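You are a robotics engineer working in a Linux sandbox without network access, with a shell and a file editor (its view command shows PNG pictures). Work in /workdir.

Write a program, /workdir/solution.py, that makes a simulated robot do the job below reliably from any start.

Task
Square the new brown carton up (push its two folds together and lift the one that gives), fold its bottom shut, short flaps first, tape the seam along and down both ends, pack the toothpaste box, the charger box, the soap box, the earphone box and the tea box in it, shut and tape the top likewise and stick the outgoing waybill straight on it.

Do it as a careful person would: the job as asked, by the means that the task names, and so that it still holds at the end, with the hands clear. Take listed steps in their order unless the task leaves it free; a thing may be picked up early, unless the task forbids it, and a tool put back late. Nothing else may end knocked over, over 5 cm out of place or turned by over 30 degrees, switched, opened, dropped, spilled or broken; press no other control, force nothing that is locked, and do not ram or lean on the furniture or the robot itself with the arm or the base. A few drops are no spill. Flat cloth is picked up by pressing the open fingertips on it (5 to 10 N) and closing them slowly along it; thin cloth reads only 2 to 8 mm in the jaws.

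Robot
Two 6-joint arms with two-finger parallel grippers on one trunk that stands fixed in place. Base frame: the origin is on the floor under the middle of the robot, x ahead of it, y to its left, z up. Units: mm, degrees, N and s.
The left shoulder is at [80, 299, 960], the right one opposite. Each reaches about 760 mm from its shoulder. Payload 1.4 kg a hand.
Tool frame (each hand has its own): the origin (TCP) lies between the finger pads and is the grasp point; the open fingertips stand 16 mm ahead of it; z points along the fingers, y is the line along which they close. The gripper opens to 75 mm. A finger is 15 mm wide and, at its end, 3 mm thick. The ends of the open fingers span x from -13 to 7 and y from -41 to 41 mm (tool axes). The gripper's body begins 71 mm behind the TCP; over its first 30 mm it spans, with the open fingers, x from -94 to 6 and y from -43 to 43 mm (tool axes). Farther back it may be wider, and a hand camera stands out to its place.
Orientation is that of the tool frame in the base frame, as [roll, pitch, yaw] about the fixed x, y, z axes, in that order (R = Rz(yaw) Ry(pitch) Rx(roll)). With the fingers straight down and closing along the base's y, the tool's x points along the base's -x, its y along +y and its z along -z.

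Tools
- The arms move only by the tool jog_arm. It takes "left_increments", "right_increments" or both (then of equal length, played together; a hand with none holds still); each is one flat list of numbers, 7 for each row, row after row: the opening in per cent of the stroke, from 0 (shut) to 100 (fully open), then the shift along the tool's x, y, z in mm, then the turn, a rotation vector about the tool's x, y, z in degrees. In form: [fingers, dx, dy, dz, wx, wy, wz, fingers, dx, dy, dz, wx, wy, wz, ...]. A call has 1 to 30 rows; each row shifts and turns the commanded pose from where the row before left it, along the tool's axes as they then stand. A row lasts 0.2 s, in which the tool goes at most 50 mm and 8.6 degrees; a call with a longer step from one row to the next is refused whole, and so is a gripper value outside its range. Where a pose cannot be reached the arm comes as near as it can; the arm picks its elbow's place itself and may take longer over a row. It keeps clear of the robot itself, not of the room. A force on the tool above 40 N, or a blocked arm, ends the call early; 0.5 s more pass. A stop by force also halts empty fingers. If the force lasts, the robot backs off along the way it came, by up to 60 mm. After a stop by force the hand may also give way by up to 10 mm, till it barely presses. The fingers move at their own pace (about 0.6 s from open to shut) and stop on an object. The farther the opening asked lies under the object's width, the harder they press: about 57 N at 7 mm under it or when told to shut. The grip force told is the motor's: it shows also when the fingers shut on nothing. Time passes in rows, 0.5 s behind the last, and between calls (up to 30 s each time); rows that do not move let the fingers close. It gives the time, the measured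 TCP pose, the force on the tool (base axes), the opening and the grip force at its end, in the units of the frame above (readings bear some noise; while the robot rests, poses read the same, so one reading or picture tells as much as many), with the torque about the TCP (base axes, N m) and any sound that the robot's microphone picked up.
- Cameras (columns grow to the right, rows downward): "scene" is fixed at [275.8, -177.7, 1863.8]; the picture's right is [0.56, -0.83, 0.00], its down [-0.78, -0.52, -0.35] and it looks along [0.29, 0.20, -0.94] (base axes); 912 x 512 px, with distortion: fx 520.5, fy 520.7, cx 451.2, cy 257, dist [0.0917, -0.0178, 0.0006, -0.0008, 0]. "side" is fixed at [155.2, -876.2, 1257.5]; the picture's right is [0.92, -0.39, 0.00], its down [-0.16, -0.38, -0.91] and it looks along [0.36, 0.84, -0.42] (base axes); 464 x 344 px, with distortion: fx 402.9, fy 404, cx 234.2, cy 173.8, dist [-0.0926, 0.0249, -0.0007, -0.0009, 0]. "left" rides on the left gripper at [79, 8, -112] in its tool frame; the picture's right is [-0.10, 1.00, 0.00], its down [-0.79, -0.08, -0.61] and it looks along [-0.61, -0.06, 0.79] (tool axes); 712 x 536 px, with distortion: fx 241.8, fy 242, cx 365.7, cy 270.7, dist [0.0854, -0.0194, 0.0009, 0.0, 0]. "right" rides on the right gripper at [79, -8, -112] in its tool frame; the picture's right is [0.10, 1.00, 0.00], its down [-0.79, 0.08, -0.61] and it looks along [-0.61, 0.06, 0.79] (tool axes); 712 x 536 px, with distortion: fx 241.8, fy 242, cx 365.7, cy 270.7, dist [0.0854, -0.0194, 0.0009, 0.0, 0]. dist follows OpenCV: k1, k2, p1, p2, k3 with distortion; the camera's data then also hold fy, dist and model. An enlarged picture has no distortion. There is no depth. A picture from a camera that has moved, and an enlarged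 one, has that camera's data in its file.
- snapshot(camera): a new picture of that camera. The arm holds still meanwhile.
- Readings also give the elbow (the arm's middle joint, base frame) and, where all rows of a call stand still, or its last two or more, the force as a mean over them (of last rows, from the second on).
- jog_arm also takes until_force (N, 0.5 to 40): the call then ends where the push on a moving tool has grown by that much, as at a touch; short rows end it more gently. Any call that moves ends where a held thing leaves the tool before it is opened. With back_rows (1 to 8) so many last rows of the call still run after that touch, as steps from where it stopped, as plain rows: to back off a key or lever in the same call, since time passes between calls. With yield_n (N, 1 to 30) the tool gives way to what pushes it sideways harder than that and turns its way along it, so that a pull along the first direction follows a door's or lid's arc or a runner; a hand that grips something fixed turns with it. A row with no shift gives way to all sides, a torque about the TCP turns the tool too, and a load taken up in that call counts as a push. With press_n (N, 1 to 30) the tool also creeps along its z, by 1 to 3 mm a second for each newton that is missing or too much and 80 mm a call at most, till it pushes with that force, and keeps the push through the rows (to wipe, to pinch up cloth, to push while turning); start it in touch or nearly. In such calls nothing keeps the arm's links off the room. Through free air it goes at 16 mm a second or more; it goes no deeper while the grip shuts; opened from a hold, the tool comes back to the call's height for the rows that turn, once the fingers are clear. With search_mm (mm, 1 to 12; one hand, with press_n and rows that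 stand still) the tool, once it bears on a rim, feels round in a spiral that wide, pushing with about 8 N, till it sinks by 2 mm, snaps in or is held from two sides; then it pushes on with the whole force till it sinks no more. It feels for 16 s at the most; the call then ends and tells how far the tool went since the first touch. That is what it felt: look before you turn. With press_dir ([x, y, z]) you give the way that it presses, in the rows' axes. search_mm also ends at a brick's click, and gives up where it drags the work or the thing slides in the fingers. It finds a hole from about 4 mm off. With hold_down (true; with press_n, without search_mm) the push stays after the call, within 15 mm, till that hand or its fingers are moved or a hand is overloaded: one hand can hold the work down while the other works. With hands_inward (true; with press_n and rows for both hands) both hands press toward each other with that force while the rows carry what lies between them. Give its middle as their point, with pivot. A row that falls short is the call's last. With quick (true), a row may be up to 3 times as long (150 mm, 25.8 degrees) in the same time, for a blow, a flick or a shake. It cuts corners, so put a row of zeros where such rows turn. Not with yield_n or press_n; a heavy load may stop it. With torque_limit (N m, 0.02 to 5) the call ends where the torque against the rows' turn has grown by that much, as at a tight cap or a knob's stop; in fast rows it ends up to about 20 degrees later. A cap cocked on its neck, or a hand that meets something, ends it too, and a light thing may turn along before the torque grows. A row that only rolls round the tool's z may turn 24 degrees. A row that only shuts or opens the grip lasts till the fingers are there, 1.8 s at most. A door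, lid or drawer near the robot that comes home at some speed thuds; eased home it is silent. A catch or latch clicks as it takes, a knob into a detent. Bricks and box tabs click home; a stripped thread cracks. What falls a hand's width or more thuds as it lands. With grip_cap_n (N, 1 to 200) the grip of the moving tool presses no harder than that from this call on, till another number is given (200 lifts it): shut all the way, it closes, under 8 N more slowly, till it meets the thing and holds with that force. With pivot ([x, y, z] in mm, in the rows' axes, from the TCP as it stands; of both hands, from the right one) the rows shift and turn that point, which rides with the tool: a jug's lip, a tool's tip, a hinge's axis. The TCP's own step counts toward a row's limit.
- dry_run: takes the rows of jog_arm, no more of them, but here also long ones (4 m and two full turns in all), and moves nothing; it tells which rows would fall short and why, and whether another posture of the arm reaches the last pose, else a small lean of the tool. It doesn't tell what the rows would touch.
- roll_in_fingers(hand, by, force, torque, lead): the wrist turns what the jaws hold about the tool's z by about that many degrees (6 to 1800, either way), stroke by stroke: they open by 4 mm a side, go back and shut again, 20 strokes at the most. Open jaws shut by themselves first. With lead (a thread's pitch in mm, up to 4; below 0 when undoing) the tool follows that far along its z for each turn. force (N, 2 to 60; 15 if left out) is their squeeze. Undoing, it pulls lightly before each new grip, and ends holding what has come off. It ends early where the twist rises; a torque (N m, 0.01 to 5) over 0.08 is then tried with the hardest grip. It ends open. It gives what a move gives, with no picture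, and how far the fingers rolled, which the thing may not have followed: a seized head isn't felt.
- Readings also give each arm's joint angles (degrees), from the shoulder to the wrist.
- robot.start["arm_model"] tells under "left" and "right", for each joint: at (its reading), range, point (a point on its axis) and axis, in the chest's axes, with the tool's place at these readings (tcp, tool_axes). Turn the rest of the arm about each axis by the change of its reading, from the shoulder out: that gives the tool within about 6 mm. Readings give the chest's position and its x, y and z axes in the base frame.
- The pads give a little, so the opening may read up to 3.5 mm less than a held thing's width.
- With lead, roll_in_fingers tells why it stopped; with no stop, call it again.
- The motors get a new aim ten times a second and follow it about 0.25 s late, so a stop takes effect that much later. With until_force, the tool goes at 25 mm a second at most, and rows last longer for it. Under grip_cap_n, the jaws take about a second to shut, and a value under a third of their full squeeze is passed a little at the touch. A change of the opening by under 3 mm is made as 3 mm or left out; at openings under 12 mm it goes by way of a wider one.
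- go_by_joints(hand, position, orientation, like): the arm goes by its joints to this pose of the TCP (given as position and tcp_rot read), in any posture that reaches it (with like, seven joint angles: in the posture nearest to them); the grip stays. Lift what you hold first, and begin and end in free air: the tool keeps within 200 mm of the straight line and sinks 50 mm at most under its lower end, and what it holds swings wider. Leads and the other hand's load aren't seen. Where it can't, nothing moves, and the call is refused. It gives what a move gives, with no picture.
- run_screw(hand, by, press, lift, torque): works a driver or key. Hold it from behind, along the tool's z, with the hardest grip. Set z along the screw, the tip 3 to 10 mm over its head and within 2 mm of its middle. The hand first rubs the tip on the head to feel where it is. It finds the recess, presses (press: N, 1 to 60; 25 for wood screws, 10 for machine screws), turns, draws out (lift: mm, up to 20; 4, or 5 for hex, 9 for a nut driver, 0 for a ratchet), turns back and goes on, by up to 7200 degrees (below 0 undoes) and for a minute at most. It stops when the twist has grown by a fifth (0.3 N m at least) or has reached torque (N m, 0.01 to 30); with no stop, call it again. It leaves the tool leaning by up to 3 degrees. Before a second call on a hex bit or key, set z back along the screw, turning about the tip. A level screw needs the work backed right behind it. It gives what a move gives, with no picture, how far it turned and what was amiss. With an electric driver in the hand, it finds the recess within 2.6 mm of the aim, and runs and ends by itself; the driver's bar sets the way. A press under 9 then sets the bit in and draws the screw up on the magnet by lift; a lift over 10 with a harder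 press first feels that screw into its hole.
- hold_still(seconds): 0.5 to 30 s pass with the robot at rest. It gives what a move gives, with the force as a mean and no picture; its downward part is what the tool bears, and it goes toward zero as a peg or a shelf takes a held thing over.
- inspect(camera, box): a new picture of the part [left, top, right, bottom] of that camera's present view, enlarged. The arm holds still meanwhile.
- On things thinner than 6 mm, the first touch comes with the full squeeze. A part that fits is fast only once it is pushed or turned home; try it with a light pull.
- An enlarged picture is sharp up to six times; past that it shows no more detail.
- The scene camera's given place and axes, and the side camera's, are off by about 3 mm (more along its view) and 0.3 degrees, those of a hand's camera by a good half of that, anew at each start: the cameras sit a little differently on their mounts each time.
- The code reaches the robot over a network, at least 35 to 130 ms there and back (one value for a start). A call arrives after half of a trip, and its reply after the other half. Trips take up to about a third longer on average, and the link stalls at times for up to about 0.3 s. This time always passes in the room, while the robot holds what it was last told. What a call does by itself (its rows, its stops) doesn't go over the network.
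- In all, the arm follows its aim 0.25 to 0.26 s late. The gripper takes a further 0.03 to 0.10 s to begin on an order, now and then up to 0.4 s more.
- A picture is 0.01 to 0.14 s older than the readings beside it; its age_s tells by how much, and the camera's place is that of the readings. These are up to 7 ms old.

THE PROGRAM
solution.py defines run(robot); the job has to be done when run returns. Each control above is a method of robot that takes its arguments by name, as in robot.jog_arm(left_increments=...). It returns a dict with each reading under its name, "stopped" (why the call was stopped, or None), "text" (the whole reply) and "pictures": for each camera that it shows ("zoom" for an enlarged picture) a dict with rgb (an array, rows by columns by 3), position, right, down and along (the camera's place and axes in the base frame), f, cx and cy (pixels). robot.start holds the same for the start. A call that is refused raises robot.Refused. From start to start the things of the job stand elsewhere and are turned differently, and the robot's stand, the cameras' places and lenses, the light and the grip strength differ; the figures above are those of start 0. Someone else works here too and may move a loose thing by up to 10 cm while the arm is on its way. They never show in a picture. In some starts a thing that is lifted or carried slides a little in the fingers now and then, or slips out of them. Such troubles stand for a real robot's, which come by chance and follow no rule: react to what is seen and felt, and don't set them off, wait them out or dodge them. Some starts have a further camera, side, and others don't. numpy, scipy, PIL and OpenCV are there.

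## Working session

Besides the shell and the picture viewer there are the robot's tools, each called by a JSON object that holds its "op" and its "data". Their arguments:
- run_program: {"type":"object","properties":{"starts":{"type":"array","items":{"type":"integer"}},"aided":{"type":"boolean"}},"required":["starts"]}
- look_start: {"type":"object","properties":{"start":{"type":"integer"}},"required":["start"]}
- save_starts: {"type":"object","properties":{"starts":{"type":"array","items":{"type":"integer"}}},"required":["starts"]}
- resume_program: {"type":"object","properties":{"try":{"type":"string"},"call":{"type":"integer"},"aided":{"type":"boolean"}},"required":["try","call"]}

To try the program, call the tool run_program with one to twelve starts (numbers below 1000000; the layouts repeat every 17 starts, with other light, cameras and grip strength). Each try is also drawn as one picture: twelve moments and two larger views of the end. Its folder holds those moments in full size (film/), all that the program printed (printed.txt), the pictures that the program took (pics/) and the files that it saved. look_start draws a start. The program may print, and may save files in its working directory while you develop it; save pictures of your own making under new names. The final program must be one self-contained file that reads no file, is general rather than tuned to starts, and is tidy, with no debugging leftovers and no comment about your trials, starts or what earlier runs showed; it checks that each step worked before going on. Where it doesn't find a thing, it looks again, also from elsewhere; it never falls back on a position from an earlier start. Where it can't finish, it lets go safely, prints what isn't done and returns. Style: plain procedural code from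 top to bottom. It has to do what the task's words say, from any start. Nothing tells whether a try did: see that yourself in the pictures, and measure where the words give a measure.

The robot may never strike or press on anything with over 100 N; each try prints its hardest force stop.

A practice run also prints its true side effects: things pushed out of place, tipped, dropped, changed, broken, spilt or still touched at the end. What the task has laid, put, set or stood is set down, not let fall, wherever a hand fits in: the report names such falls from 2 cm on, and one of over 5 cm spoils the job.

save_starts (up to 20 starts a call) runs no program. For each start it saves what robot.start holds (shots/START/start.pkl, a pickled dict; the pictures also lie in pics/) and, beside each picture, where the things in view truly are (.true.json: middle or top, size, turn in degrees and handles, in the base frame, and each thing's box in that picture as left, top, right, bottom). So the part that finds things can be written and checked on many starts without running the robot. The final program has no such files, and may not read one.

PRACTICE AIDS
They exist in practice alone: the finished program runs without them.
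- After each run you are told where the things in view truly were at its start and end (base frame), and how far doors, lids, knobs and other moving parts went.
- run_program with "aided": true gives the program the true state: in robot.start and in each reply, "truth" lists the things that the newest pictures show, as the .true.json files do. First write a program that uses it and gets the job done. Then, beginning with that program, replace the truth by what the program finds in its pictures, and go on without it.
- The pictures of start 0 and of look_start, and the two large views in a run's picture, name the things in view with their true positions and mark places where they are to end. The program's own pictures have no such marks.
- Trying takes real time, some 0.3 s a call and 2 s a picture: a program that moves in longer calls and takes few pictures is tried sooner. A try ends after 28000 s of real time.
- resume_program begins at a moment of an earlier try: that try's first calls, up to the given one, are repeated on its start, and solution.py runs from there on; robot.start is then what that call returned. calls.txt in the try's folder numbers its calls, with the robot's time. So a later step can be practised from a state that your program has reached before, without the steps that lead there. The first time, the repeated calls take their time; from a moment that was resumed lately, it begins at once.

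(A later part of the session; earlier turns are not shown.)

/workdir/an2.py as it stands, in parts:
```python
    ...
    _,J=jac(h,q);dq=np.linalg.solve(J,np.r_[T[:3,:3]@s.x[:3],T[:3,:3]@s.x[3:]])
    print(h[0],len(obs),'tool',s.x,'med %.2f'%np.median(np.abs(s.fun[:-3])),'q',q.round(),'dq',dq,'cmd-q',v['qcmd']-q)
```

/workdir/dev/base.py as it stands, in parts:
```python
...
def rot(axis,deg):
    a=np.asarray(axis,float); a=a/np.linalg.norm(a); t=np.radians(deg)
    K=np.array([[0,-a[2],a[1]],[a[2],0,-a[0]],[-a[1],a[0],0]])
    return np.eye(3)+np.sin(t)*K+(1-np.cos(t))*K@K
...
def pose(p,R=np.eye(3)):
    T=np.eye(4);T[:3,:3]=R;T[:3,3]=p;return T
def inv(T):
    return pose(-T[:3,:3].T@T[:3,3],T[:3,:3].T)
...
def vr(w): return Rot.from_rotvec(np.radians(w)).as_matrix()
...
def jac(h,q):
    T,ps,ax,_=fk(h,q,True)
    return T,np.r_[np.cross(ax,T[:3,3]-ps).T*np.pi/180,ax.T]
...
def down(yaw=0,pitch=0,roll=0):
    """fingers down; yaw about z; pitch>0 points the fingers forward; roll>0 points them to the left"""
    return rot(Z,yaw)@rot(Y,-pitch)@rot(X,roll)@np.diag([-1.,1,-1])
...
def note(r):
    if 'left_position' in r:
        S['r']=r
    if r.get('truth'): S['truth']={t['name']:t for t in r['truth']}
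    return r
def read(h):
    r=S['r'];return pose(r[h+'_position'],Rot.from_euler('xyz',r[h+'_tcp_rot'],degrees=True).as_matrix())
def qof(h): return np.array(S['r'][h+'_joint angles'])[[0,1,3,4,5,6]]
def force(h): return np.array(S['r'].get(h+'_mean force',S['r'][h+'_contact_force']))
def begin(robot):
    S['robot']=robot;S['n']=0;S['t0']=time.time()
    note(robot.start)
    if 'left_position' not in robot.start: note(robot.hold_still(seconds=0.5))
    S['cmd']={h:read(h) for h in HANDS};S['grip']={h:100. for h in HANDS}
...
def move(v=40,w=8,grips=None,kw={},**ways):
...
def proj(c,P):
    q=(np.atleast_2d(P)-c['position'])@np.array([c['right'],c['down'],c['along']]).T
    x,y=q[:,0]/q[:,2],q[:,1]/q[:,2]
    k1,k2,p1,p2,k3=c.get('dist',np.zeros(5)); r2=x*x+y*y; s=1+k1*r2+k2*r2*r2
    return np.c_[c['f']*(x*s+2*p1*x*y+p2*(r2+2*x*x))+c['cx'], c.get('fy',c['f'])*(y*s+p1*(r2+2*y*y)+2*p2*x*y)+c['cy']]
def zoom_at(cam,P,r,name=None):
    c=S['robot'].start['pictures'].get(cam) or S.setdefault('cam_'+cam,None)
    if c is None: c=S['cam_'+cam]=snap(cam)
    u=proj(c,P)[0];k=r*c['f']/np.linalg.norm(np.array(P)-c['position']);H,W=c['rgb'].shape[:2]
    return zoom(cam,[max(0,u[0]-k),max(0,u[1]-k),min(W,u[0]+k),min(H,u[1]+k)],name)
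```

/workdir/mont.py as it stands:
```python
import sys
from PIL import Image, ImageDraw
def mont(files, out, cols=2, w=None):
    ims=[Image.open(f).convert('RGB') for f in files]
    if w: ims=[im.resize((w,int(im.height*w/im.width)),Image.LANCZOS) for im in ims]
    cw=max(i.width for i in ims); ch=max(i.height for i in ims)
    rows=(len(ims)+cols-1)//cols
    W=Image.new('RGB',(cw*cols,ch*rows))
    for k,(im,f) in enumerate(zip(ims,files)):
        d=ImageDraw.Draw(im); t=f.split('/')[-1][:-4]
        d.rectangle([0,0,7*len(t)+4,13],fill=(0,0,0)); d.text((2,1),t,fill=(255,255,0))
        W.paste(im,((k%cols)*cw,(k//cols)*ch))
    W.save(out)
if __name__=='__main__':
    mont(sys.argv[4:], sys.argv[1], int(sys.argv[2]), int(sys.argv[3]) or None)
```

View /workdir/view/a.png

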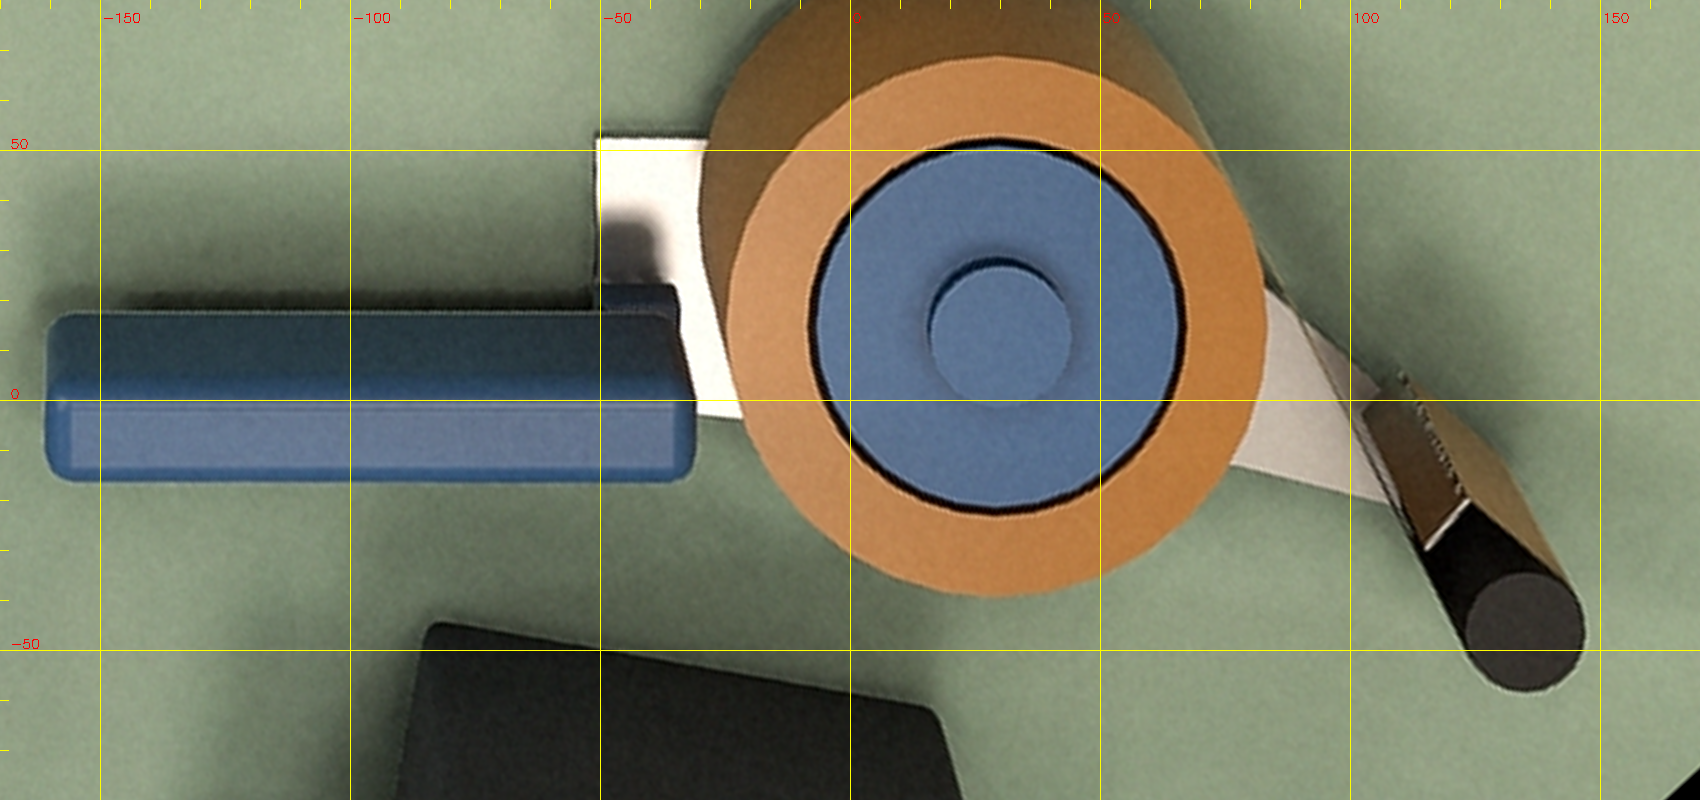

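```bash
cd /workdir
cat > dev/vis.py <<'EOF'
from base import *
import cv2
from scipy.optimize import least_squares
from scipy.ndimage import map_coordinates
TABLE=750.
LEN,WID,BOARD,FLAP=220.,150.,3.5,75.
HALF={'long':50.5,'short':47.}
CUBE=np.array([[i,j,k] for i in(0,1) for j in(0,1) for k in(0,1)],float)
CUBE_EDGES=[(a,b) for a in range(8) for b in range(a+1,8) if bin(a^b).count('1')==1]
def xf(T,P): return np.asarray(P)@T[:3,:3].T+T[:3,3]
def slab(lo,hi): return np.array(lo)+CUBE*(np.array(hi)-np.array(lo))
def carton_panels(theta=90.,flaps=np.zeros(8)):
    """carton frame: x towards the top, y towards the left wall, z from the front wall to the back wall; origin in the middle of the front wall's inner face.
    flaps: bottom front,back,left,right, top front,back,left,right"""
    d=np.array([0,-np.cos(np.radians(theta)),np.sin(np.radians(theta))])*WID
    a,b=np.array([0,LEN/2,0]),np.array([0,-LEN/2,0]);walls=[(a,b,'long'),(b+d,a+d,'long'),(a+d,a,'short'),(b,b+d,'short')];out=[];fl=[[],[]]
    for k,(p,q,kind) in enumerate(walls):
        L=np.linalg.norm(q-p);e=(q-p)/L;n=np.cross(X,e);H=HALF[kind]
        out.append(p+slab([-H,0,0],[H,L,BOARD])@np.array([X,e,n]))
        for end,s in enumerate((-1,1)):
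            t=np.radians(flaps[4*end+k]);u=s*X*np.cos(t)-n*np.sin(t);m=n*np.cos(t)+s*X*np.sin(t)
            fl[end].append(p+s*H*X+slab([0,2.5,0],[FLAP+0.5,L-2.5,BOARD])@np.array([u,e,m]))
    return np.array(out+fl[0]+fl[1])
def cam_pose(c): return pose(c['position'],np.array([c['right'],c['down'],c['along']]).T)
def with_pose(c,T):
    d=dict(c);d['position']=T[:3,3];d['right'],d['down'],d['along']=T[:3,:3].T;return d
def depth(c,P): return (P-c['position'])@c['along']
def in_view(c,P,m=2):
    q=(P-c['position'])@np.array([c['right'],c['down'],c['along']]).T;H,W=c['rgb'].shape[:2]
    u=proj(c,P)
    return (q[:,2]>20)&(np.hypot(q[:,0],q[:,1])<1.75*q[:,2])&(u[:,0]>m)&(u[:,1]>m)&(u[:,0]<W-1-m)&(u[:,1]<H-1-m)
def outline(c,pieces,step=6.):
    """points (piece, corner a, corner b, t) on the outline of the union of boxes, with their outward normals in the picture"""
    ids=[]
    for k,B in enumerate(pieces):
        for a,b in CUBE_EDGES:
            n=int(np.linalg.norm(B[b]-B[a])/step)
            ids+=[(k,a,b,(i+0.5)/n) for i in range(n)]
    ids=np.array(ids);k,a,b=ids[:,:3].astype(int).T;t=ids[:,3:]
    P=pieces[k,a]*(1-t)+pieces[k,b]*t;E=pieces[k,b]-pieces[k,a];E/=np.linalg.norm(E,axis=1)[:,None]
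    ray=P-c['position'];N=np.cross(ray,E);N/=np.linalg.norm(N,axis=1)[:,None]+1e-9
    hit=lambda Q:hits(c['position'],Q-c['position'],pieces).any(0)
    p,m=hit(P+0.3*N),hit(P-0.3*N);N[p]*=-1
    ok=(p!=m)&in_view(c,P);ok[ok]=~hits(c['position'],(P+3*N-c['position'])[ok],pieces).any(0)
    P,N,E=P[ok],N[ok],E[ok];u=proj(c,P);e=proj(c,P+E)-u;n=np.c_[e[:,1],-e[:,0]];n/=np.linalg.norm(n,axis=1)[:,None]+1e-9
    n*=np.sign(((proj(c,P+N)-u)*n).sum(1))[:,None]
    return (k[ok],a[ok],b[ok],t[ok]),u,n
def hits(o,rays,pieces):
    A=np.linalg.inv(np.stack([pieces[:,4]-pieces[:,0],pieces[:,2]-pieces[:,0],pieces[:,1]-pieces[:,0]],1))
    oo=np.einsum('ki,kij->kj',o-pieces[:,0],A)[:,None];d=rays@A;d[np.abs(d)<1e-12]=1e-12
    t0,t1=-oo/d,(1-oo)/d
    return np.minimum(t0,t1).max(2)<np.maximum(t0,t1).min(2)
def points_of(pieces,ids):
    k,a,b,t=ids;return pieces[k,a]*(1-t)+pieces[k,b]*t
def profiles(im,u,n,r):
    s=np.arange(-r,r+0.25,0.5);g=(u[:,None]+n[:,None]*s[None,:,None]).astype('f4')
    return s,cv2.remap(im,g[...,0],g[...,1],cv2.INTER_LINEAR,borderMode=cv2.BORDER_REPLICATE)
def redness(rgb): return (rgb[...,0]-rgb[...,1])/(rgb[...,0]+rgb[...,1]+12)
def smooth(c):
    if 'soft' not in c: c['soft']=cv2.GaussianBlur(c['rgb'].astype('f4'),(0,0),0.8)
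    return c['soft']
def card_edges(c,u,n,r):
    """along each normal, where brown card gives way to green table"""
    s,p=profiles(smooth(c),u,n,r+3);red=redness(p);f=p[...,0]-p[...,1];k=6
    step=red[:,:-2*k]-red[:,2*k:];good=(red[:,:-2*k]>0.06)&(red[:,2*k:]<-0.025)
    g=(red[:,k-2:-k-2]-red[:,k+2:len(s)-k+2])*good
    s=s[k:-k];i=np.argmax(g*(1-0.4*np.abs(s)/r),1);j=np.arange(len(u));ok=(g[j,i]>0.02)&(i>0)&(i<len(s)-1)
    i=np.clip(i,1,len(s)-2);a,b,d=g[j,i-1],g[j,i],g[j,i+1]
    return s[i]+np.clip(0.25*(a-d)/np.minimum(a-2*b+d,-1e-6),-0.25,0.25),ok
def draw(c,name,pts=(),pieces=None,scale=1):
    im=cv2.resize(c['rgb'],None,fx=scale,fy=scale,interpolation=cv2.INTER_CUBIC)
    if pieces is not None:
        for B in pieces:
            for a,b in CUBE_EDGES:
                P=np.linspace(B[a],B[b],8)
                if in_view(c,P,-300).all():cv2.polylines(im,[(((proj(c,P)+0.5)*scale-0.5)*16).astype('i4')],False,(0,255,255),1,cv2.LINE_AA,4)
    for P,col in pts:
        for p in P: cv2.circle(im,tuple((((p+0.5)*scale-0.5)*16).astype(int)),20,col,-1,cv2.LINE_AA,4)
    Image.fromarray(im).save(name)
EOF
cat > an4.py <<'EOF'
import sys; sys.path.insert(0,'dev')
from vis import *
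D=pickle.load(open(sys.argv[1],'rb'))
t=D['truth']['new brown carton'];C=pose([t['centre'][0],t['centre'][1],753.5],rot(Z,t['yaw']+90))
pieces=xf(C,carton_panels(2.))
def tool(v):
    r,h=v['r'],v['h'];return pose(r[h+'_position'],Rot.from_euler('xyz',r[h+'_tcp_rot'],degrees=True).as_matrix())
out=[]
for vi,v in enumerate(D['views']):
    T=tool(v);c=v['pic'];h=v['h'];K=inv(T)@cam_pose(c)
    cam=lambda x:with_pose(c,T@pose(x[:3],vr(x[3:]))@K)
    x=np.zeros(6)
    for r,sp in((50,3),(35,4),(20,6),(10,15),(6,30),(4,30)):
        ids,u,n=outline(cam(x),pieces);s,ok=card_edges(c,u,n,r);P=points_of(pieces,ids)[ok];g=(u+n*s[:,None])[ok];n=n[ok]
        sol=least_squares(lambda x:np.r_[((proj(cam(x),P)-g)*n).sum(1),x[:3]/sp*r/4,x[3:]/20],x,loss='cauchy',f_scale=r/8);x=sol.x
    cov=np.sqrt(np.diag(np.linalg.inv(sol.jac.T@sol.jac)))*0.5
    q=np.array(v['r'][h+'_joint angles'])[[0,1,3,4,5,6]]
    _,J=jac(h,q);dq=np.linalg.solve(J,np.r_[T[:3,:3]@x[:3],T[:3,:3]@x[3:]])
    print(vi,h[0],ok.sum(),'tool',x,'sd %.1f'%cov[:3].max(),'med %.2f'%np.median(np.abs(sol.fun[:-6])),'q',q.round().astype(int),'dq',dq)
    out.append(dict(h=h,q=q,x=x,P=P,g=g,n=n,c={k:w for k,w in c.items() if k not in('rgb','soft')},T=T,K=K,qcmd=v['qcmd'],sd=cov[:3].max()))
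    if vi in(1,2,22,26):draw(cam(x),f'view/c{vi}.png',[(g,(255,0,0))],pieces)
pickle.dump(out,open(sys.argv[1].replace('data','fit'),'wb'))
EOF
python3 an4.py runs/005_start16/data.pkl; python3 mont.py view/a.png 2 0 view/c1.png view/c2.png view/c22.png view/c26.png
```

```text
0 l 140 tool [-1.5  0.5  2.7 -0.1 -2.6  1. ] sd 1.1 med 0.21 q [ 7 32 82 83 83  0] dq [ 0.1 -2.2  3.  -3.4  0.1 -0.6]
1 l 149 tool [-0.7  1.3  1.   2.  -0.9  1.6] sd 0.9 med 0.18 q [ 9  9 96 78 76 74] dq [ 0.  -2.   2.3 -2.5  0.3 -1.1]
2 l 217 tool [-2.5  0.1  1.7 -0.2 -1.6  1.6] sd 0.6 med 0.20 q [13 50 61 73 60 13] dq [ 0.3 -1.2  1.9 -2.6  0.5 -0.5]
3 l 149 tool [-0.2 -0.6  0.7  1.1 -0.8  1.7] sd 0.4 med 0.19 q [13 37 81 55 62 74] dq [ 0.2 -1.   1.5 -2.2  0.5 -0.7]
4 l 162 tool [-1.  -2.5 -0.4  0.  -2.2  1.2] sd 0.8 med 0.21 q [ 12  22 101  56  88   5] dq [ 0.6 -1.8  2.  -2.5  0.2 -0.5]
5 l 161 tool [ 3.  -1.6 -0.1  1.  -2.1  1.5] sd 0.6 med 0.16 q [ 17   3 128  31  67  53] dq [ 1.2 -2.2  2.  -2.5  1.5  0.6]
6 l 105 tool [ 1.4 -2.2  0.6  0.7 -2.   1.4] sd 2.0 med 0.18 q [ 31  17 109  44  72  48] dq [ 0.9 -1.6  1.7 -2.4  1.1  0.2]
7 l 185 tool [ 5.6 -1.5 -3.   1.6 -0.9  1.7] sd 0.9 med 0.15 q [ 29 -11 135  19  83  86] dq [ 1.7 -1.6  1.1 -1.3  1.8 -0.2]
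8 l 261 tool [-1.8 16.4 -5.8  2.5 -0.2  1.8] sd 3.2 med 0.18 q [ 34  30  98  45 131 -42] dq [-1.2  1.5 -6.6  6.1 -2.2 -2.1]
9 l 183 tool [-4.3  3.7 -0.4  1.  -1.6  2.4] sd 0.7 med 0.17 q [-17  39  73  77  59  21] dq [-0.6 -1.1  1.9 -2.6 -0.2 -2. ]
10 l 176 tool [-0.  -3.   0.4  0.6 -2.   0.7] sd 0.8 med 0.20 q [30 21 85 73 97 30] dq [ 0.7 -1.5  2.  -2.5  0.4 -0.2]
11 l 167 tool [ 2.6 -6.3  1.1  0.8 -1.7  0.9] sd 1.1 med 0.17 q [47 32 69 75 98 50] dq [ 1.2 -0.8  1.6 -2.2  0.9  0.1]
12 l 142 tool [ 2.8 -3.9  0.1  0.2 -1.8  1.7] sd 1.3 med 0.17 q [ 17  10 112  45  60  39] dq [ 1.2 -1.8  1.2 -1.9  1.3  0.6]
13 l 126 tool [-2.   2.1  6.3  1.9 -2.4  2.1] sd 2.7 med 0.16 q [-10   7 117  53  78  27] dq [-0.4 -1.8  3.4 -4.6 -0.6 -1.9]
14 l 154 tool [-3.  -5.5 -0.3 -2.  -1.5  0.5] sd 1.3 med 0.23 q [ 37  54  43  75 111 -33] dq [ 1.  -4.4  8.9 -6.6  1.  -0.3]
15 l 246 tool [-4.6  0.7 -1.  -0.8 -0.7  0.7] sd 1.0 med 0.23 q [ 28  39  67  71 113 -41] dq [ 0.5 -0.2  0.4 -1.1  0.2 -0.6]
16 l 153 tool [ 4.5 -2.5  2.3  1.3 -2.1  1.6] sd 2.1 med 0.19 q [ 36  -1 130  20  80  74] dq [ 2.1 -1.   1.5 -2.6  2.8  0.5]
17 l 191 tool [ 1.6  0.4 -0.8  0.5 -2.1  1.8] sd 0.7 med 0.20 q [ -6   3 118  53  69  15] dq [ 0.1 -2.4  2.1 -2.1  0.1 -0.9]
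18 l 158 tool [-44.4 -27.   75.7 -13.9  -3.8  -7.5] sd 9.6 med 0.15 q [ 39  23 111  52 125 -30] dq [  2.6   5.9  17.  -33.6   9.9   3.5]
19 l 152 tool [-0.3 -0.2 -3.8 -1.1 -1.6  0.5] sd 1.6 med 0.19 q [  9  -1 117  50 103 -32] dq [ 0.4 -2.1  1.4 -1.2  0.2 -0.5]
20 l 99 tool [  7.2   7.  -13.1   1.3  -2.5   0.6] sd 14.3 med 0.24 q [ 40   8 116  59 118 -27] dq [-1.4 -3.8 -0.7  1.9 -2.2 -3. ]
21 l 127 tool [-0.  -2.9 -4.3  0.9 -0.9  1.6] sd 2.0 med 0.15 q [  6   6 116  32  78  58] dq [ 0.3 -1.2  0.3 -0.5  0.4 -1. ]
22 r 169 tool [-2.2  0.2  2.4  1.2 -1.5 -1.3] sd 0.4 med 0.15 q [29 43 61 77 73 68] dq [ 0.5  1.2 -1.9  1.2  1.8 -1. ]
23 r 173 tool [-3.  -1.   0.9  0.8  0.6 -1.6] sd 1.0 med 0.19 q [ 21  20  96  52 118 -45] dq [ 0.6  0.7 -0.2 -0.3  1.1 -1. ]
24 r 148 tool [-1.7  0.9  2.5  0.7 -2.4 -1.2] sd 1.1 med 0.20 q [44 30 82 72 80 81] dq [ 0.8  0.8 -1.2  0.7  2.4 -0.4]
25 r 169 tool [-0.3 -2.6 -0.5  2.  -0.2 -1.6] sd 1.1 med 0.17 q [ 25  10 107  57  73  25] dq [ 0.7  0.3 -0.8  1.   2.  -1.1]
26 r 163 tool [ 0.3 -2.1  3.1  2.  -1.2 -1.3] sd 0.6 med 0.20 q [47 41 68 58 71 54] dq [ 0.8  0.6 -1.1  1.2  2.3 -0.8]
27 r 46 tool [  3.3 -15.3   7.2  -3.6  -3.9  -4. ] sd 16.0 med 0.07 q [ 39  36  89  72 110 -17] dq [-3.8 -2.9  2.7 -4.  -3.4 -8.9]
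28 r 162 tool [-1.6 -2.1  3.9  1.6 -1.4 -1.1] sd 0.6 med 0.21 q [40 44 63 54 63 67] dq [ 0.6  0.9 -1.6  1.5  2.2 -0.9]
29 r 154 tool [ 0.2 -2.2  1.1  1.5  0.5 -1.4] sd 1.0 med 0.15 q [ 50  37  61  82 120 -16] dq [ 0.3  0.1  0.5 -0.4  1.5 -1. ]
30 r 173 tool [ 1.5 -1.8  3.3  1.3 -1.2 -1.5] sd 0.7 med 0.17 q [ 20  -2 133  22  63  62] dq [ 1.4 -0.1 -0.2  0.3  2.3 -0.4]
31 r 161 tool [-1.4 -1.   2.   0.6 -1.3 -1.3] sd 0.7 med 0.18 q [ 44  33  73  41  84 100] dq [ 0.3  0.8 -1.4  1.4  1.3 -1.1]
32 r 219 tool [-2.1 -0.8 -1.5  1.5  1.  -1.5] sd 1.1 med 0.24 q [ 40  37  70  76  86 -20] dq [ 0.8  1.  -1.8  1.2  1.7 -0.7]
33 r 149 tool [-0.4 -2.7  3.5  1.8 -0.5 -1.5] sd 1.0 med 0.11 q [24 28 78 68 62 43] dq [ 0.6  0.6 -0.7  0.7  1.7 -1.2]
34 r 139 tool [-0.9 -2.4  2.9  0.7 -1.5 -1.4] sd 0.7 med 0.15 q [ 42  23 102  19  80  99] dq [ 0.5  0.5 -0.8  1.1  1.6 -1.1]
35 r 95 tool [-0.3 -1.3  0.3  1.8  0.2 -1.6] sd 1.2 med 0.16 q [29 23 93 64 83  1] dq [ 0.8  0.2 -0.4  0.3  1.8 -0.8]
36 r 154 tool [ 0.2 -3.   3.1  1.2 -1.7 -1.5] sd 0.8 med 0.17 q [ 46  16 112  17  77  79] dq [ 0.9  0.3 -0.5  0.9  2.4 -0.9]
37 r 157 tool [ 1.6 -1.7  5.9  1.6 -1.3 -1.1] sd 0.5 med 0.21 q [39 64 37 50 72 75] dq [ 0.8  2.5 -4.7  3.2  2.  -0.8]
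38 r 170 tool [ 0.  -1.7  5.5  1.9 -1.  -1.1] sd 0.6 med 0.20 q [36 51 46 71 59 58] dq [ 0.8  1.4 -2.3  1.7  2.  -0.9]
39 r 58 tool [ -7.5  -8.5 -44.5   2.    5.   -1.4] sd 41.2 med 0.14 q [48 46 54 79 67 84] dq [ -4.5   2.8 -11.6  13.4  -4.9  -7.3]
40 r 155 tool [ 1.3 -3.1  2.5  1.2 -0.9 -2. ] sd 1.1 med 0.16 q [41 17 94 59 88 41] dq [ 0.6 -0.2  0.8 -0.4  1.6 -1.3]
41 r 88 tool [ 0.4 -2.8  2.8  1.1 -2.  -1.2] sd 1.1 med 0.11 q [ 46  16 118  14  77  79] dq [ 1.1  0.1 -0.2  0.7  2.8 -0.4]
42 r 111 tool [-1.1 -2.8 -5.8  1.3  1.6 -1.6] sd 1.7 med 0.17 q [ 27  23  92  78  80 -27] dq [ 0.6  1.2 -2.6  2.2  1.8 -1.1]
43 r 106 tool [ 3.8 -1.4  4.1  2.  -1.  -1.5] sd 5.6 med 0.08 q [55 41 72 45 76 49] dq [ 1.1  0.3 -0.3  0.7  2.5 -0.7]
```

```bash
cd /workdir; cat > an5.py <<'EOF'
import sys; sys.path.insert(0,'dev')
from vis import *
np.set_printoptions(precision=2)
F=pickle.load(open(sys.argv[1],'rb'))
MASS=[(1,1.5,[80,0,1092]),(2,1.0,[200,0,1278]),(3,0.45,[380,0,1310]),(4,0.4,[420,0,1284]),(5,0.7,[480,0,1284])]
def grav(h,q):
    T,ps,ax,Ms=fk(h,q,True);tau=np.zeros(6)
    for j,m,c in MASS:
        c=xf(Ms[j],np.array(c)+[0,300*SIDE[h],0])
        for i in range(j+1): tau[i]+=ax[i]@np.cross((c-ps[i])/1000,[0,0,-9.81*m])
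    return tau
for h in HANDS:
    V=[v for v in F if v['h']==h and v['sd']<3.5]
    for v in V: v['tau']=grav(h,v['q']);v['F']=inv(fk(h,v['q']))@v['T']
    def true(p,v):
        dq=p[:6]+p[12:18]*v['tau']+p[18:24]*np.tanh(v['tau']/0.05)+p[24:30]*np.tanh((v['qcmd']-v['q'])/0.1)
        return fk(h,v['q']+dq)@v['F']@pose(p[6:9],vr(p[9:12]))
    for name,act in [('off',range(6)),('off+mount',range(12)),('+flex',list(range(12))+[13,14,15,16]),('+flex+play',list(range(12))+[13,14,15,16,19,22,23]),('+flex+dir',list(range(12))+[13,14,15,16]+list(range(24,30)))]:
        act=list(act)
        def full(a):
            p=np.zeros(30);p[act]=a;return p
        def res(a):
            p=full(a);return np.concatenate([((proj(with_pose(v['c'],true(p,v)@v['K']),v['P'])-v['g'])*v['n']).sum(1) for v in V]+[a/5])
        s=least_squares(res,np.zeros(len(act)),loss='soft_l1',f_scale=0.5);p=full(s.x)
        E=np.array([np.r_[(lambda D:np.r_[D[:3,3],rv(D[:3,:3])])(inv(true(p,v))@v['T']@pose(v['x'][:3],vr(v['x'][3:])))] for v in V if v['sd']<1.3])
        print(h,name,'med px %.2f'%np.median(np.abs(s.fun)),'rms',np.sqrt((E**2).mean(0)),'\n    ',s.x)
EOF
python3 an5.py runs/005_start16/fit.pkl
```

```text
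left off med px 0.96 rms [2.84 2.35 1.36 0.41 0.78 0.29] 
     [ 0.01 -0.81  1.02 -1.78 -0.19 -0.95]
left off+mount med px 0.68 rms [2.27 3.41 1.12 0.65 0.47 0.28] 
     [  0.07   0.24   0.33  -1.64   0.02 -45.57  -9.31 -30.88  -2.71   0.33  -0.95 -44.39]
left +flex med px 0.59 rms [2.23 2.97 1.19 0.53 0.38 0.24] 
     [  0.03  -1.73   0.34  -2.11  -0.05 -55.89 -17.72 -35.65  -0.12   0.06  -0.56 -54.79   0.09   0.21   0.15   0.33]
left +flex+play med px 0.55 rms [2.13 2.85 1.02 0.5  0.39 0.24] 
     [  0.06  -0.85  -0.27  -2.33  -0.03 -85.03 -38.6  -43.97  -1.56  -0.12  -0.49 -83.96   0.1    0.36  -0.01  -0.86  -0.85   0.24   0.  ]
left +flex+dir med px 0.48 rms [2.18 2.62 1.06 0.49 0.45 0.25] 
     [  0.13  -1.86   1.12  -1.91  -0.01 -36.76  -7.95 -24.59  -0.25   0.17  -0.43 -35.69   0.11   0.03   0.28   0.07  -0.15  -0.03   0.    -0.    -0.07  -0.04]
right off med px 0.78 rms [1.62 1.25 1.62 0.31 0.34 0.2 ] 
     [ 0.62  0.37 -0.59  0.68  1.77 -0.96]
right off+mount med px 0.68 rms [1.64 1.22 2.63 0.3  0.42 0.2 ] 
     [ 0.73  0.41  0.07 -0.1   1.69 -0.15 -1.76  0.12 -3.92  0.13  0.07 -0.6 ]
right +flex med px 0.70 rms [1.48 1.1  1.81 0.22 0.36 0.19] 
     [ 0.73 -0.76  1.03  0.26  1.84  5.74 -2.56 -3.68  2.17 -0.01  0.25 -6.48  0.04 -0.2   0.96  0.96]
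right +flex+play med px 0.68 rms [1.49 1.16 1.82 0.22 0.35 0.2 ] 
     [ 0.75 -0.43  1.06  0.23  1.77  4.32 -2.65 -2.6   2.39  0.02  0.28 -5.02  0.05 -0.2   0.98  0.5  -0.43  0.19  0.  ]
right +flex+dir med px 0.40 rms [1.63 1.01 1.34 0.26 0.35 0.19] 
     [ 0.42 -1.06  0.92  0.03  1.51 -4.48 -1.1   3.2   2.25  0.22  0.17  3.57  0.07 -0.15  0.69  0.85 -0.2  -0.09 -0.03 -0.08 -0.08 -0.05]
```

```bash
cd /workdir; cat > an6.py <<'EOF'
import sys; sys.path.insert(0,'dev')
from vis import *
np.set_printoptions(precision=2)
exec(open('an5.py').read().split('for h in HANDS')[0])
for h in HANDS:
    V=[v for v in F if v['h']==h and v['sd']<3.5]
    for v in V: v['tau']=grav(h,v['q']);v['F']=inv(fk(h,v['q']))@v['T'];v['J']=jac(h,v['q'])[1]
    def true(p,v):
        dq=p[:6]+p[12:18]*v['tau']+p[18:24]*np.tanh(v['tau']/0.05)+p[24:30]*np.tanh((v['qcmd']-v['q'])/0.1)
        d=v['J']@dq;w=v['J'][3:,3:]@p[30:33]
        T=v['T'];return pose(T[:3,3]+d[:3]+p[33:36],vr(d[3:]+w)@T[:3,:3])@pose(p[6:9],vr(p[9:12]))
    B=list(range(6));Wr=[30,31,32];M=list(range(6,12));FL=[13,14,15,16];PL=[22,23];DI=list(range(24,30))
    for name,act in [('wr+base',Wr+[33,34,35]),('wr+off',Wr+B),('wr+off+mount',Wr+B+M),('+flex',Wr+B+M+FL),('+flex+play',Wr+B+M+FL+PL),('+dir',Wr+B+M+DI),('+flex+dir',Wr+B+M+FL+DI),('all',Wr+B+M+FL+DI+PL+[33,34,35])]:
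        act=list(act);sig=np.r_[[1]*6,[2]*3,[.3]*3,[.5]*6,[.5]*6,[.3]*6,[5]*3,[3]*3][act]
        def full(a):
            p=np.zeros(36);p[act]=a;return p
        def res(a):
            p=full(a);return np.concatenate([((proj(with_pose(v['c'],true(p,v)@v['K']),v['P'])-v['g'])*v['n']).sum(1) for v in V]+[a/sig*0.3]*30)
        s=least_squares(res,np.zeros(len(act)),loss='soft_l1',f_scale=0.5);p=full(s.x)
        E=np.array([np.r_[(lambda D:np.r_[D[:3,3],rv(D[:3,:3])])(inv(true(p,v))@v['T']@pose(v['x'][:3],vr(v['x'][3:])))] for v in V if v['sd']<1.3])
        print(h,name,'med px %.2f'%np.median(np.abs(s.fun[:-30*len(act)])),'rms',np.sqrt((E**2).mean(0)),'\n    ',s.x)
EOF
python3 an6.py runs/005_start16/fit.pkl
```

```text
left wr+base med px 0.88 rms [2.78 3.1  1.66 0.69 0.47 0.35] 
     [-2.39 -0.07 -0.9  -0.53  0.34 -1.64]
left wr+off med px 0.90 rms [2.48 2.55 1.6  0.54 0.48 0.3 ] 
     [-2.    0.09 -0.53  0.02  0.13  0.12 -0.37 -0.12 -0.43]
left wr+off+mount med px 0.63 rms [2.31 3.25 1.28 0.58 0.37 0.25] 
     [-1.38  0.4  -1.12  0.03  0.41  0.   -0.58 -0.27 -0.04  0.32  2.34 -1.79  0.48 -0.44 -0.02]
left +flex med px 0.59 rms [2.44 3.23 1.19 0.57 0.38 0.24] 
     [-0.67  0.16 -1.09 -0.01 -1.19  0.53 -1.34 -0.22 -0.05 -0.25  1.85  0.3   0.32 -0.37 -0.01  0.07  0.08  0.16  0.48]
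left +flex+play med px 0.60 rms [2.5  3.16 1.07 0.56 0.39 0.25] 
     [-0.88  0.11 -1.15 -0.   -1.16  0.34 -1.24 -0.18  0.02 -0.41  1.65 -0.03  0.25 -0.28 -0.03  0.07  0.11  0.16 -0.22  0.2   0.  ]
left +dir med px 0.56 rms [2.18 2.93 1.3  0.55 0.42 0.26] 
     [-1.62  0.34 -1.    0.07  0.31 -0.12 -0.22 -0.25 -0.1  -0.32  2.01 -1.    0.36 -0.32 -0.   -0.15  0.05  0.02 -0.01 -0.07 -0.03]
left +flex+dir med px 0.50 rms [2.25 2.77 1.1  0.49 0.44 0.25] 
     [-1.18  0.25 -0.99  0.07 -0.95  1.21 -0.84 -0.23 -0.11 -1.13  1.58 -0.42  0.2  -0.22 -0.    0.07 -0.12  0.25  0.03 -0.17 -0.02 -0.01 -0.02 -0.09 -0.06]
left all med px 0.45 rms [2.3  3.19 1.13 0.57 0.42 0.28] 
     [-0.99  0.29 -0.87  0.14 -1.52  1.22 -0.67 -0.28 -0.21 -1.38  1.44 -1.44  0.19 -0.21 -0.01  0.09 -0.14  0.26 -0.71 -0.17 -0.05 -0.04 -0.01 -0.08 -0.06  0.11 -0.   -0.2
  0.79 -4.29]
right wr+base med px 1.30 rms [1.53 2.56 1.76 0.27 0.45 0.53] 
     [ 0.69  1.87 -1.04 -0.6   1.55 -1.69]
right wr+off med px 0.80 rms [1.48 1.47 1.43 0.3  0.35 0.27] 
     [ 0.32  0.8   1.84  0.43  0.36 -0.42  0.25  0.94 -3.12]
right wr+off+mount med px 0.66 rms [1.46 1.17 2.28 0.29 0.35 0.2 ] 
     [ 0.13  0.37 -0.75  0.63  0.38  0.04 -0.13  1.32 -0.12 -1.44 -0.46 -3.09  0.15 -0.   -0.  ]
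right +flex med px 0.68 rms [1.47 0.91 1.89 0.16 0.35 0.2 ] 
     [ 0.62  0.05 -0.77  0.7  -0.92  0.49 -0.31  1.78 -0.01 -1.81  0.06  1.41 -0.06  0.13 -0.01  0.05 -0.04  0.75  0.67]
right +flex+play med px 0.65 rms [1.36 1.04 1.74 0.17 0.31 0.2 ] 
     [ 0.57  0.25 -0.78  0.68 -0.99  0.4  -0.27  1.5  -0.01 -1.93 -0.07  2.04 -0.01  0.15 -0.    0.05 -0.02  0.75  0.09  0.24  0.  ]
right +dir med px 0.42 rms [1.34 1.1  1.4  0.33 0.3  0.18] 
     [-0.19  0.5  -0.73  0.33  0.71 -0.59  0.42  1.04 -0.24 -0.23 -1.1  -1.75  0.16 -0.06 -0.07 -0.2  -0.08 -0.03 -0.09 -0.05 -0.03]
right +flex+dir med px 0.37 rms [1.35 0.86 1.29 0.23 0.3  0.18] 
     [ 0.31  0.3  -0.84  0.36 -0.9   0.32 -0.22  1.26 -0.09 -0.55 -0.6   1.48  0.18  0.08 -0.05  0.07 -0.03  0.47  0.63 -0.2  -0.08 -0.01 -0.06 -0.06 -0.03]
right all med px 0.33 rms [1.19 0.83 1.04 0.16 0.21 0.15] 
     [ 0.06  0.89 -0.78  0.58 -1.51  0.93  0.04  0.69 -0.06  0.02 -0.59  2.    0.13 -0.01 -0.01  0.1  -0.06  0.48 -0.19 -0.18 -0.06  0.02 -0.05 -0.1  -0.03  0.31 -0.    4.43
  0.1  -0.47]
```

```bash
cd /workdir
cat > dev/exp.py <<'EOF'
from vis import *
OFF={'left':np.array([0.02,0.13,0.12,-0.37,-0.12,-0.43]),'right':np.array([0.43,0.36,-0.42,0.25,0.94,-1.0])}
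WR={'left':np.array([-2.,0.09,-0.53]),'right':np.array([0.32,0.8,0.])}
def err(h,q):
    T,J=jac(h,q);d=J@OFF[h];return d[:3],vr(d[3:]+J[3:,3:]@WR[h])
def true(h):
    d,R=err(h,qof(h));T=read(h);return pose(T[:3,3]+d,R@T[:3,:3])
def aim(h,T):
    q,e=ik(h,T,qof(h))
    if e>1: print('IK short',h,T[:3,3],round(e,1),q)
    d,R=err(h,q);return pose(T[:3,3]-d,R.T@T[:3,:3])
def go(v=40,w=8,grips=None,kw={},**ways):
    return move(v,w,grips,kw,**{h:[aim(h,T) for T in([W] if isinstance(W,np.ndarray) else W)] for h,W in ways.items()})
def tip(p,R,d=16.,x=-3,y=0): return pose(np.array(p,float)-R@[x,y,d],R)
def tip_of(h): return xf(true(h),[-3,0,16])
def resume(robot,cmd=None):
    begin(robot)
    for h in HANDS:S['grip'][h]=100. if S['r'][h+'_finger_gap']>70 else 0.
def state(tag=''):
    t=S.get('truth',{});n='new brown carton';o=[]
    for k,v in t.items():
        if k.startswith(n) and 'now' in v:o.append(''.join(w[0] if w not in('back','bottom') else w[:2] for w in k[len(n):].split())+'=%d'%v['now'])
    c=t.get(n,{});i=t.get(n+' inside',{})
    print(tag,'t%.0f'%S['r']['clock'],' '.join(sorted(o)),'C',c.get('centre'),c.get('yaw'),c.get('tilt'),'|',*[f"{h[0]} {tip_of(h)} F{force(h)}" for h in HANDS])
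def shots(name,P,r=200,cams=('side',)):
    for c in cams: zoom_at(c,P,r,name+'_'+c)
EOF
cat > solution.py <<'EOF'
import sys; sys.path.insert(0,'/workdir/dev')
from exp import *
def run(robot):
    begin(robot)
    RL,RR=down(0,15,-30),down(0,15,30)
    x=475
    go(left=tip([x,235,830],RL),right=tip([x,-162,830],RR),grips={'left':0,'right':0});state('above')
    go(v=15,left=tip([x,232,765],RL),right=tip([x,-162,765],RR));state()
    for z in (758,753,749,745):
        go(v=5,left=tip([x,232,z],RL),right=tip([x,-162,z],RR));state('z%d'%z)
        print([ik(h,S['cmd'][h],qof(h))[0]-qof(h) for h in HANDS])
    shots('a',[500,35,800],230,('side','scene'))
    for d in (8,16,24,32):
        go(v=5,left=tip([x,232-d,750],RL),right=tip([x,-162+d,750],RR));state('push%d'%d)
        print([ik(h,S['cmd'][h],qof(h))[0]-qof(h) for h in HANDS],[S['r'][h+'_wrist_torque'] for h in HANDS])
    shots('b',[500,35,800],230)
    for th in (10,20,30,45,60,75,90):
        t=np.radians(th);sq=20 if th<25 else 8
        go(v=10,left=tip([x,228-sq,750],RL),right=tip([x,-4-150*np.cos(t)+sq,750+135*np.sin(t)],RR));state('arc%d'%th)
        if th in(30,90):shots('c%d'%th,[500,35,800],230)
    go(v=10,right=tip([x,-50,885],RR));state('back')
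    go(v=10,right=tip([x,-150,885],RR));state('back');note(robot.hold_still(seconds=3));state('wait')
    shots('d',[500,35,800],230,('side','scene'))
EOF
```

```text
(no output)
```

{"op": "run_program", "data": {"starts": [16], "aided": true}}

```text
start 16: the program ran to its end; ended at 29 s after 27 calls; force stops 0; side effects: send carton is still touched; picture: runs/007_start16/film.png
truly, at the start (base frame, mm): new brown carton middle [500.0, 110.0, 752.0], turned -90.0 degrees; toothpaste box middle [378.0, 442.0, 767.0], turned -103.0 degrees; new brown carton inside top [455.0, 110.0, 828.0], turned -90.0 degrees; charger box middle [420.0, 312.0, 767.0], turned 28.0 degrees; soap box middle [568.0, 400.0, 765.0], turned 120.0 degrees; earphone box middle [683.0, 219.0, 764.0], turned 124.0 degrees; tea box middle [666.0, 398.0, 770.0], turned -55.0 degrees; outgoing waybill middle [490.0, -405.0, 825.0], turned -90.0 degrees; new brown carton back bottom flap middle [411.0, -40.0, 761.0], turned to 0.0 degrees (shut 90.0, open 0.0); new brown carton left bottom flap middle [415.0, 145.0, 758.0], turned to 0.0 degrees (shut 90.0, open 0.0); new brown carton right bottom flap middle [415.0, -75.0, 754.0], turned to -0.0 degrees (shut 90.0, open 0.0); new brown carton front bottom flap middle [411.0, 110.0, 752.0], turned to 0.0 degrees (shut 90.0, open 0.0); new brown carton left wall middle [500.0, 145.0, 758.0], turned to 2.0 degrees (shut 90.0, open 0.0); new brown carton back wall middle [500.0, -40.0, 761.0], turned to 178.0 degrees (shut 90.0, open 0.0); new brown carton right wall middle [500.0, -75.0, 754.0], turned to 2.0 degrees (shut 90.0, open 0.0); door lever middle [189.0, 572.0, 1021.0], turned to -0.0 degrees (shut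 0.0, open 40.0)
truly, at the end (base frame, mm): new brown carton middle [499.0, 117.0, 755.0], turned -91.0 degrees; toothpaste box middle [378.0, 442.0, 767.0], turned -103.0 degrees; new brown carton inside top [455.0, 115.0, 832.0], turned -91.0 degrees; charger box middle [420.0, 312.0, 767.0], turned 28.0 degrees; soap box middle [568.0, 400.0, 765.0], turned 120.0 degrees; earphone box middle [683.0, 219.0, 764.0], turned 124.0 degrees; tea box middle [666.0, 398.0, 770.0], turned -55.0 degrees; outgoing waybill middle [490.0, -405.0, 825.0], turned -90.0 degrees; new brown carton left wall middle [500.0, 152.0, 763.0], turned to 2.0 degrees (shut 90.0, open 0.0); new brown carton left bottom flap middle [415.0, 153.0, 763.0], turned to 0.1 degrees (shut 90.0, open 0.0); new brown carton front bottom flap middle [411.0, 118.0, 756.0], turned to 0.2 degrees (shut 90.0, open 0.0); new brown carton left top flap middle [585.0, 151.0, 763.0], turned to 0.1 degrees (shut 90.0, open 0.0); new brown carton right wall middle [497.0, -68.0, 752.0], turned to 2.0 degrees (shut 90.0, open 0.0); new brown carton front top flap middle [588.0, 116.0, 755.0], turned to -0.0 degrees (shut 90.0, open 0.0); blue tape gun middle [534.0, -256.0, 779.0], turned 10.0 degrees; new brown carton right bottom flap middle [412.0, -67.0, 752.0], turned to -0.0 degrees (shut 90.0, open 0.0)
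truly, parts that move: new brown carton back bottom flap turns from 90 (shut) to 0 (open) degrees: 0 at the start, 0 to 0 on the way, 0 at the end; new brown carton left bottom flap turns from 90 (shut) to 0 (open) degrees: 0 at the start, 0 to 0.1 on the way, 0.1 at the end; new brown carton right bottom flap turns from 90 (shut) to 0 (open) degrees: -0 at the start, -0 to -0 on the way, -0 at the end; new brown carton front bottom flap turns from 90 (shut) to 0 (open) degrees: 0 at the start, 0 to 0.3 on the way, 0.2 at the end; new brown carton left wall turns from 90 (shut) to 0 (open) degrees: 2 at the start, 2 to 2.1 on the way, 2 at the end; new brown carton back wall turns from 90 (shut) to 0 (open) degrees: 178 at the start, 177.9 to 178 on the way, 177.9 at the end; new brown carton right wall turns from 90 (shut) to 0 (open) degrees: 2 at the start, 2 to 2.1 on the way, 2 at the end; door lever turns from 0 (shut) to 40 (open) degrees: -0 at the start, -0 to -0 on the way, -0 at the end
5, -0.1,  0.6, -0.8,  0. ,  0.7]), array([ 0.3,  0.7, -0.2, -0.2, -0.2,  0.3])] [[-0.04, 0.02, -0.05], [-0.01, 0.09, 0.05]]
push24 t11 babof=0 baw=178 fbof=0 lbof=0 lw=2 rbof=0 rw=2 C [500.0, 111.0, 752.0] -90.0 0 | l [476.5 219.1 751.1] F[3.  4.4 1.1] r [ 476.  -148.1  753.7] F[-0.7 -5.   1.8]
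[array([ 1.4, -0.2,  0.9, -1.4, -0.1,  0.9]), array([ 1.1,  1. , -0.3, -0.9, -0.6,  0.8])] [[-0.05, 0.02, -0.04], [0.03, -0.08, 0.06]]
push32 t12 babof=0 baw=178 fbof=0 lbof=0 lw=2 rbof=0 rw=2 C [500.0, 111.0, 752.0] -90.0 0 | l [476.6 218.5 750.7] F[1.7 6.5 4. ] r [ 476.3 -147.6  752.9] F[-3.6 -7.1  5.3]
[array([ 1.8,  0.3,  0.5, -1.6, -1.7,  0.8]), array([ 1.9,  1. , -0.5, -1.5, -0.8,  1. ])] [[0.02, -0.1, -0.06], [0.0, -0.04, 0.07]]
arc10 t13 babof=0 baw=178 fbof=0 lbof=0 lw=2 rbof=0 rw=2 C [498.0, 110.0, 753.0] -91.0 0 | l [476.5 219.2 750.6] F[1.1 2.4 2.8] r [ 469.5 -148.   757.3] F[ 0.4 -3.6 -3.2]
arc20 t14 babof=0 baw=178 fbof=0 lbof=0 lw=2 rbof=0 rw=2 C [499.0, 111.0, 760.0] -91.0 4 | l [476.5 219.2 750.7] F[1.5 4.1 1.9] r [ 472.6 -146.3  780.5] F[-0.6 -4.3 -2.1]
arc30 t15 babof=0 baw=178 fbof=0 lbof=0 lw=2 rbof=0 rw=2 C [499.0, 116.0, 766.0] -91.0 7 | l [477.6 225.6 750.7] F[ 0.4  0.4 -0.4] r [ 472.5 -140.1  802.1] F[-2.7 -1.9 -3.2]
arc45 t17 babof=0 baw=178 fbof=0 lbof=0 ltf=0 lw=2 rbof=0 rw=2 C [501.0, 121.0, 773.0] -90.0 11 | l [478.  228.4 750.7] F[-1.   1.7  2.7] r [ 475.1 -130.5  826.6] F[-0.6 -6.8 -1.8]
arc60 t18 babof=0 baw=178 fbof=0 lbof=0 ltf=0 lw=2 rbof=0 rw=2 C [503.0, 125.0, 778.0] -90.0 13 | l [478.7 231.1 750.6] F[-0.6  2.4  3.4] r [ 479.8 -122.7  842.4] F[ -0.5 -11.2  -1.1]
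arc75 t20 babof=0 baw=178 fbof=0 lbof=0 ltf=0 lw=2 rbof=0 rw=2 C [506.0, 130.0, 784.0] -88.0 17 | l [478.8 233.6 750.4] F[-0.1  4.1  4.3] r [ 489.6 -112.4  862.8] F[  3.2 -15.1   3. ]
arc90 t21 babof=0 baw=177 fbof=0 lbof=0 ltf=0 lw=2 rbof=0 rw=2 C [514.0, 137.0, 791.0] -84.0 20 | l [478.9 236.1 750.6] F[-1.   5.3  4.5] r [513.9 -98.9 884.3] F[ -3.6 -20.9   5.9]
back t23 babof=0 baw=177 fbof=0 lbof=0 ltf=0 lw=2 rbof=0 rw=2 C [505.0, 134.0, 786.0] -89.0 18 | l [479.2 237.1 750.5] F[-1.7  5.6  3.5] r [ 486.1 -108.3  869.1] F[ 5.9 -9.6  3.4]
back t25 fbof=0 ftf=0 lbof=0 ltf=0 lw=2 rbof=0 rw=2 C [499.0, 117.0, 756.0] -91.0 2 | l [477.4 225.7 751.9] F[-0.1  0.5  0.9] r [ 477.4 -148.7  878.9] F[ 4.1  0.5 -0.8]
wait t29 fbof=0 ftf=0 lbof=0 ltf=0 lw=2 rbof=0 rw=2 C [499.0, 117.0, 755.0] -91.0 2 | l [477.2 225.5 751.7] F[-0.3  0.5  1.1] r [ 477.4 -148.9  878.9] F[ 3.3  0.7 -0.6]
```

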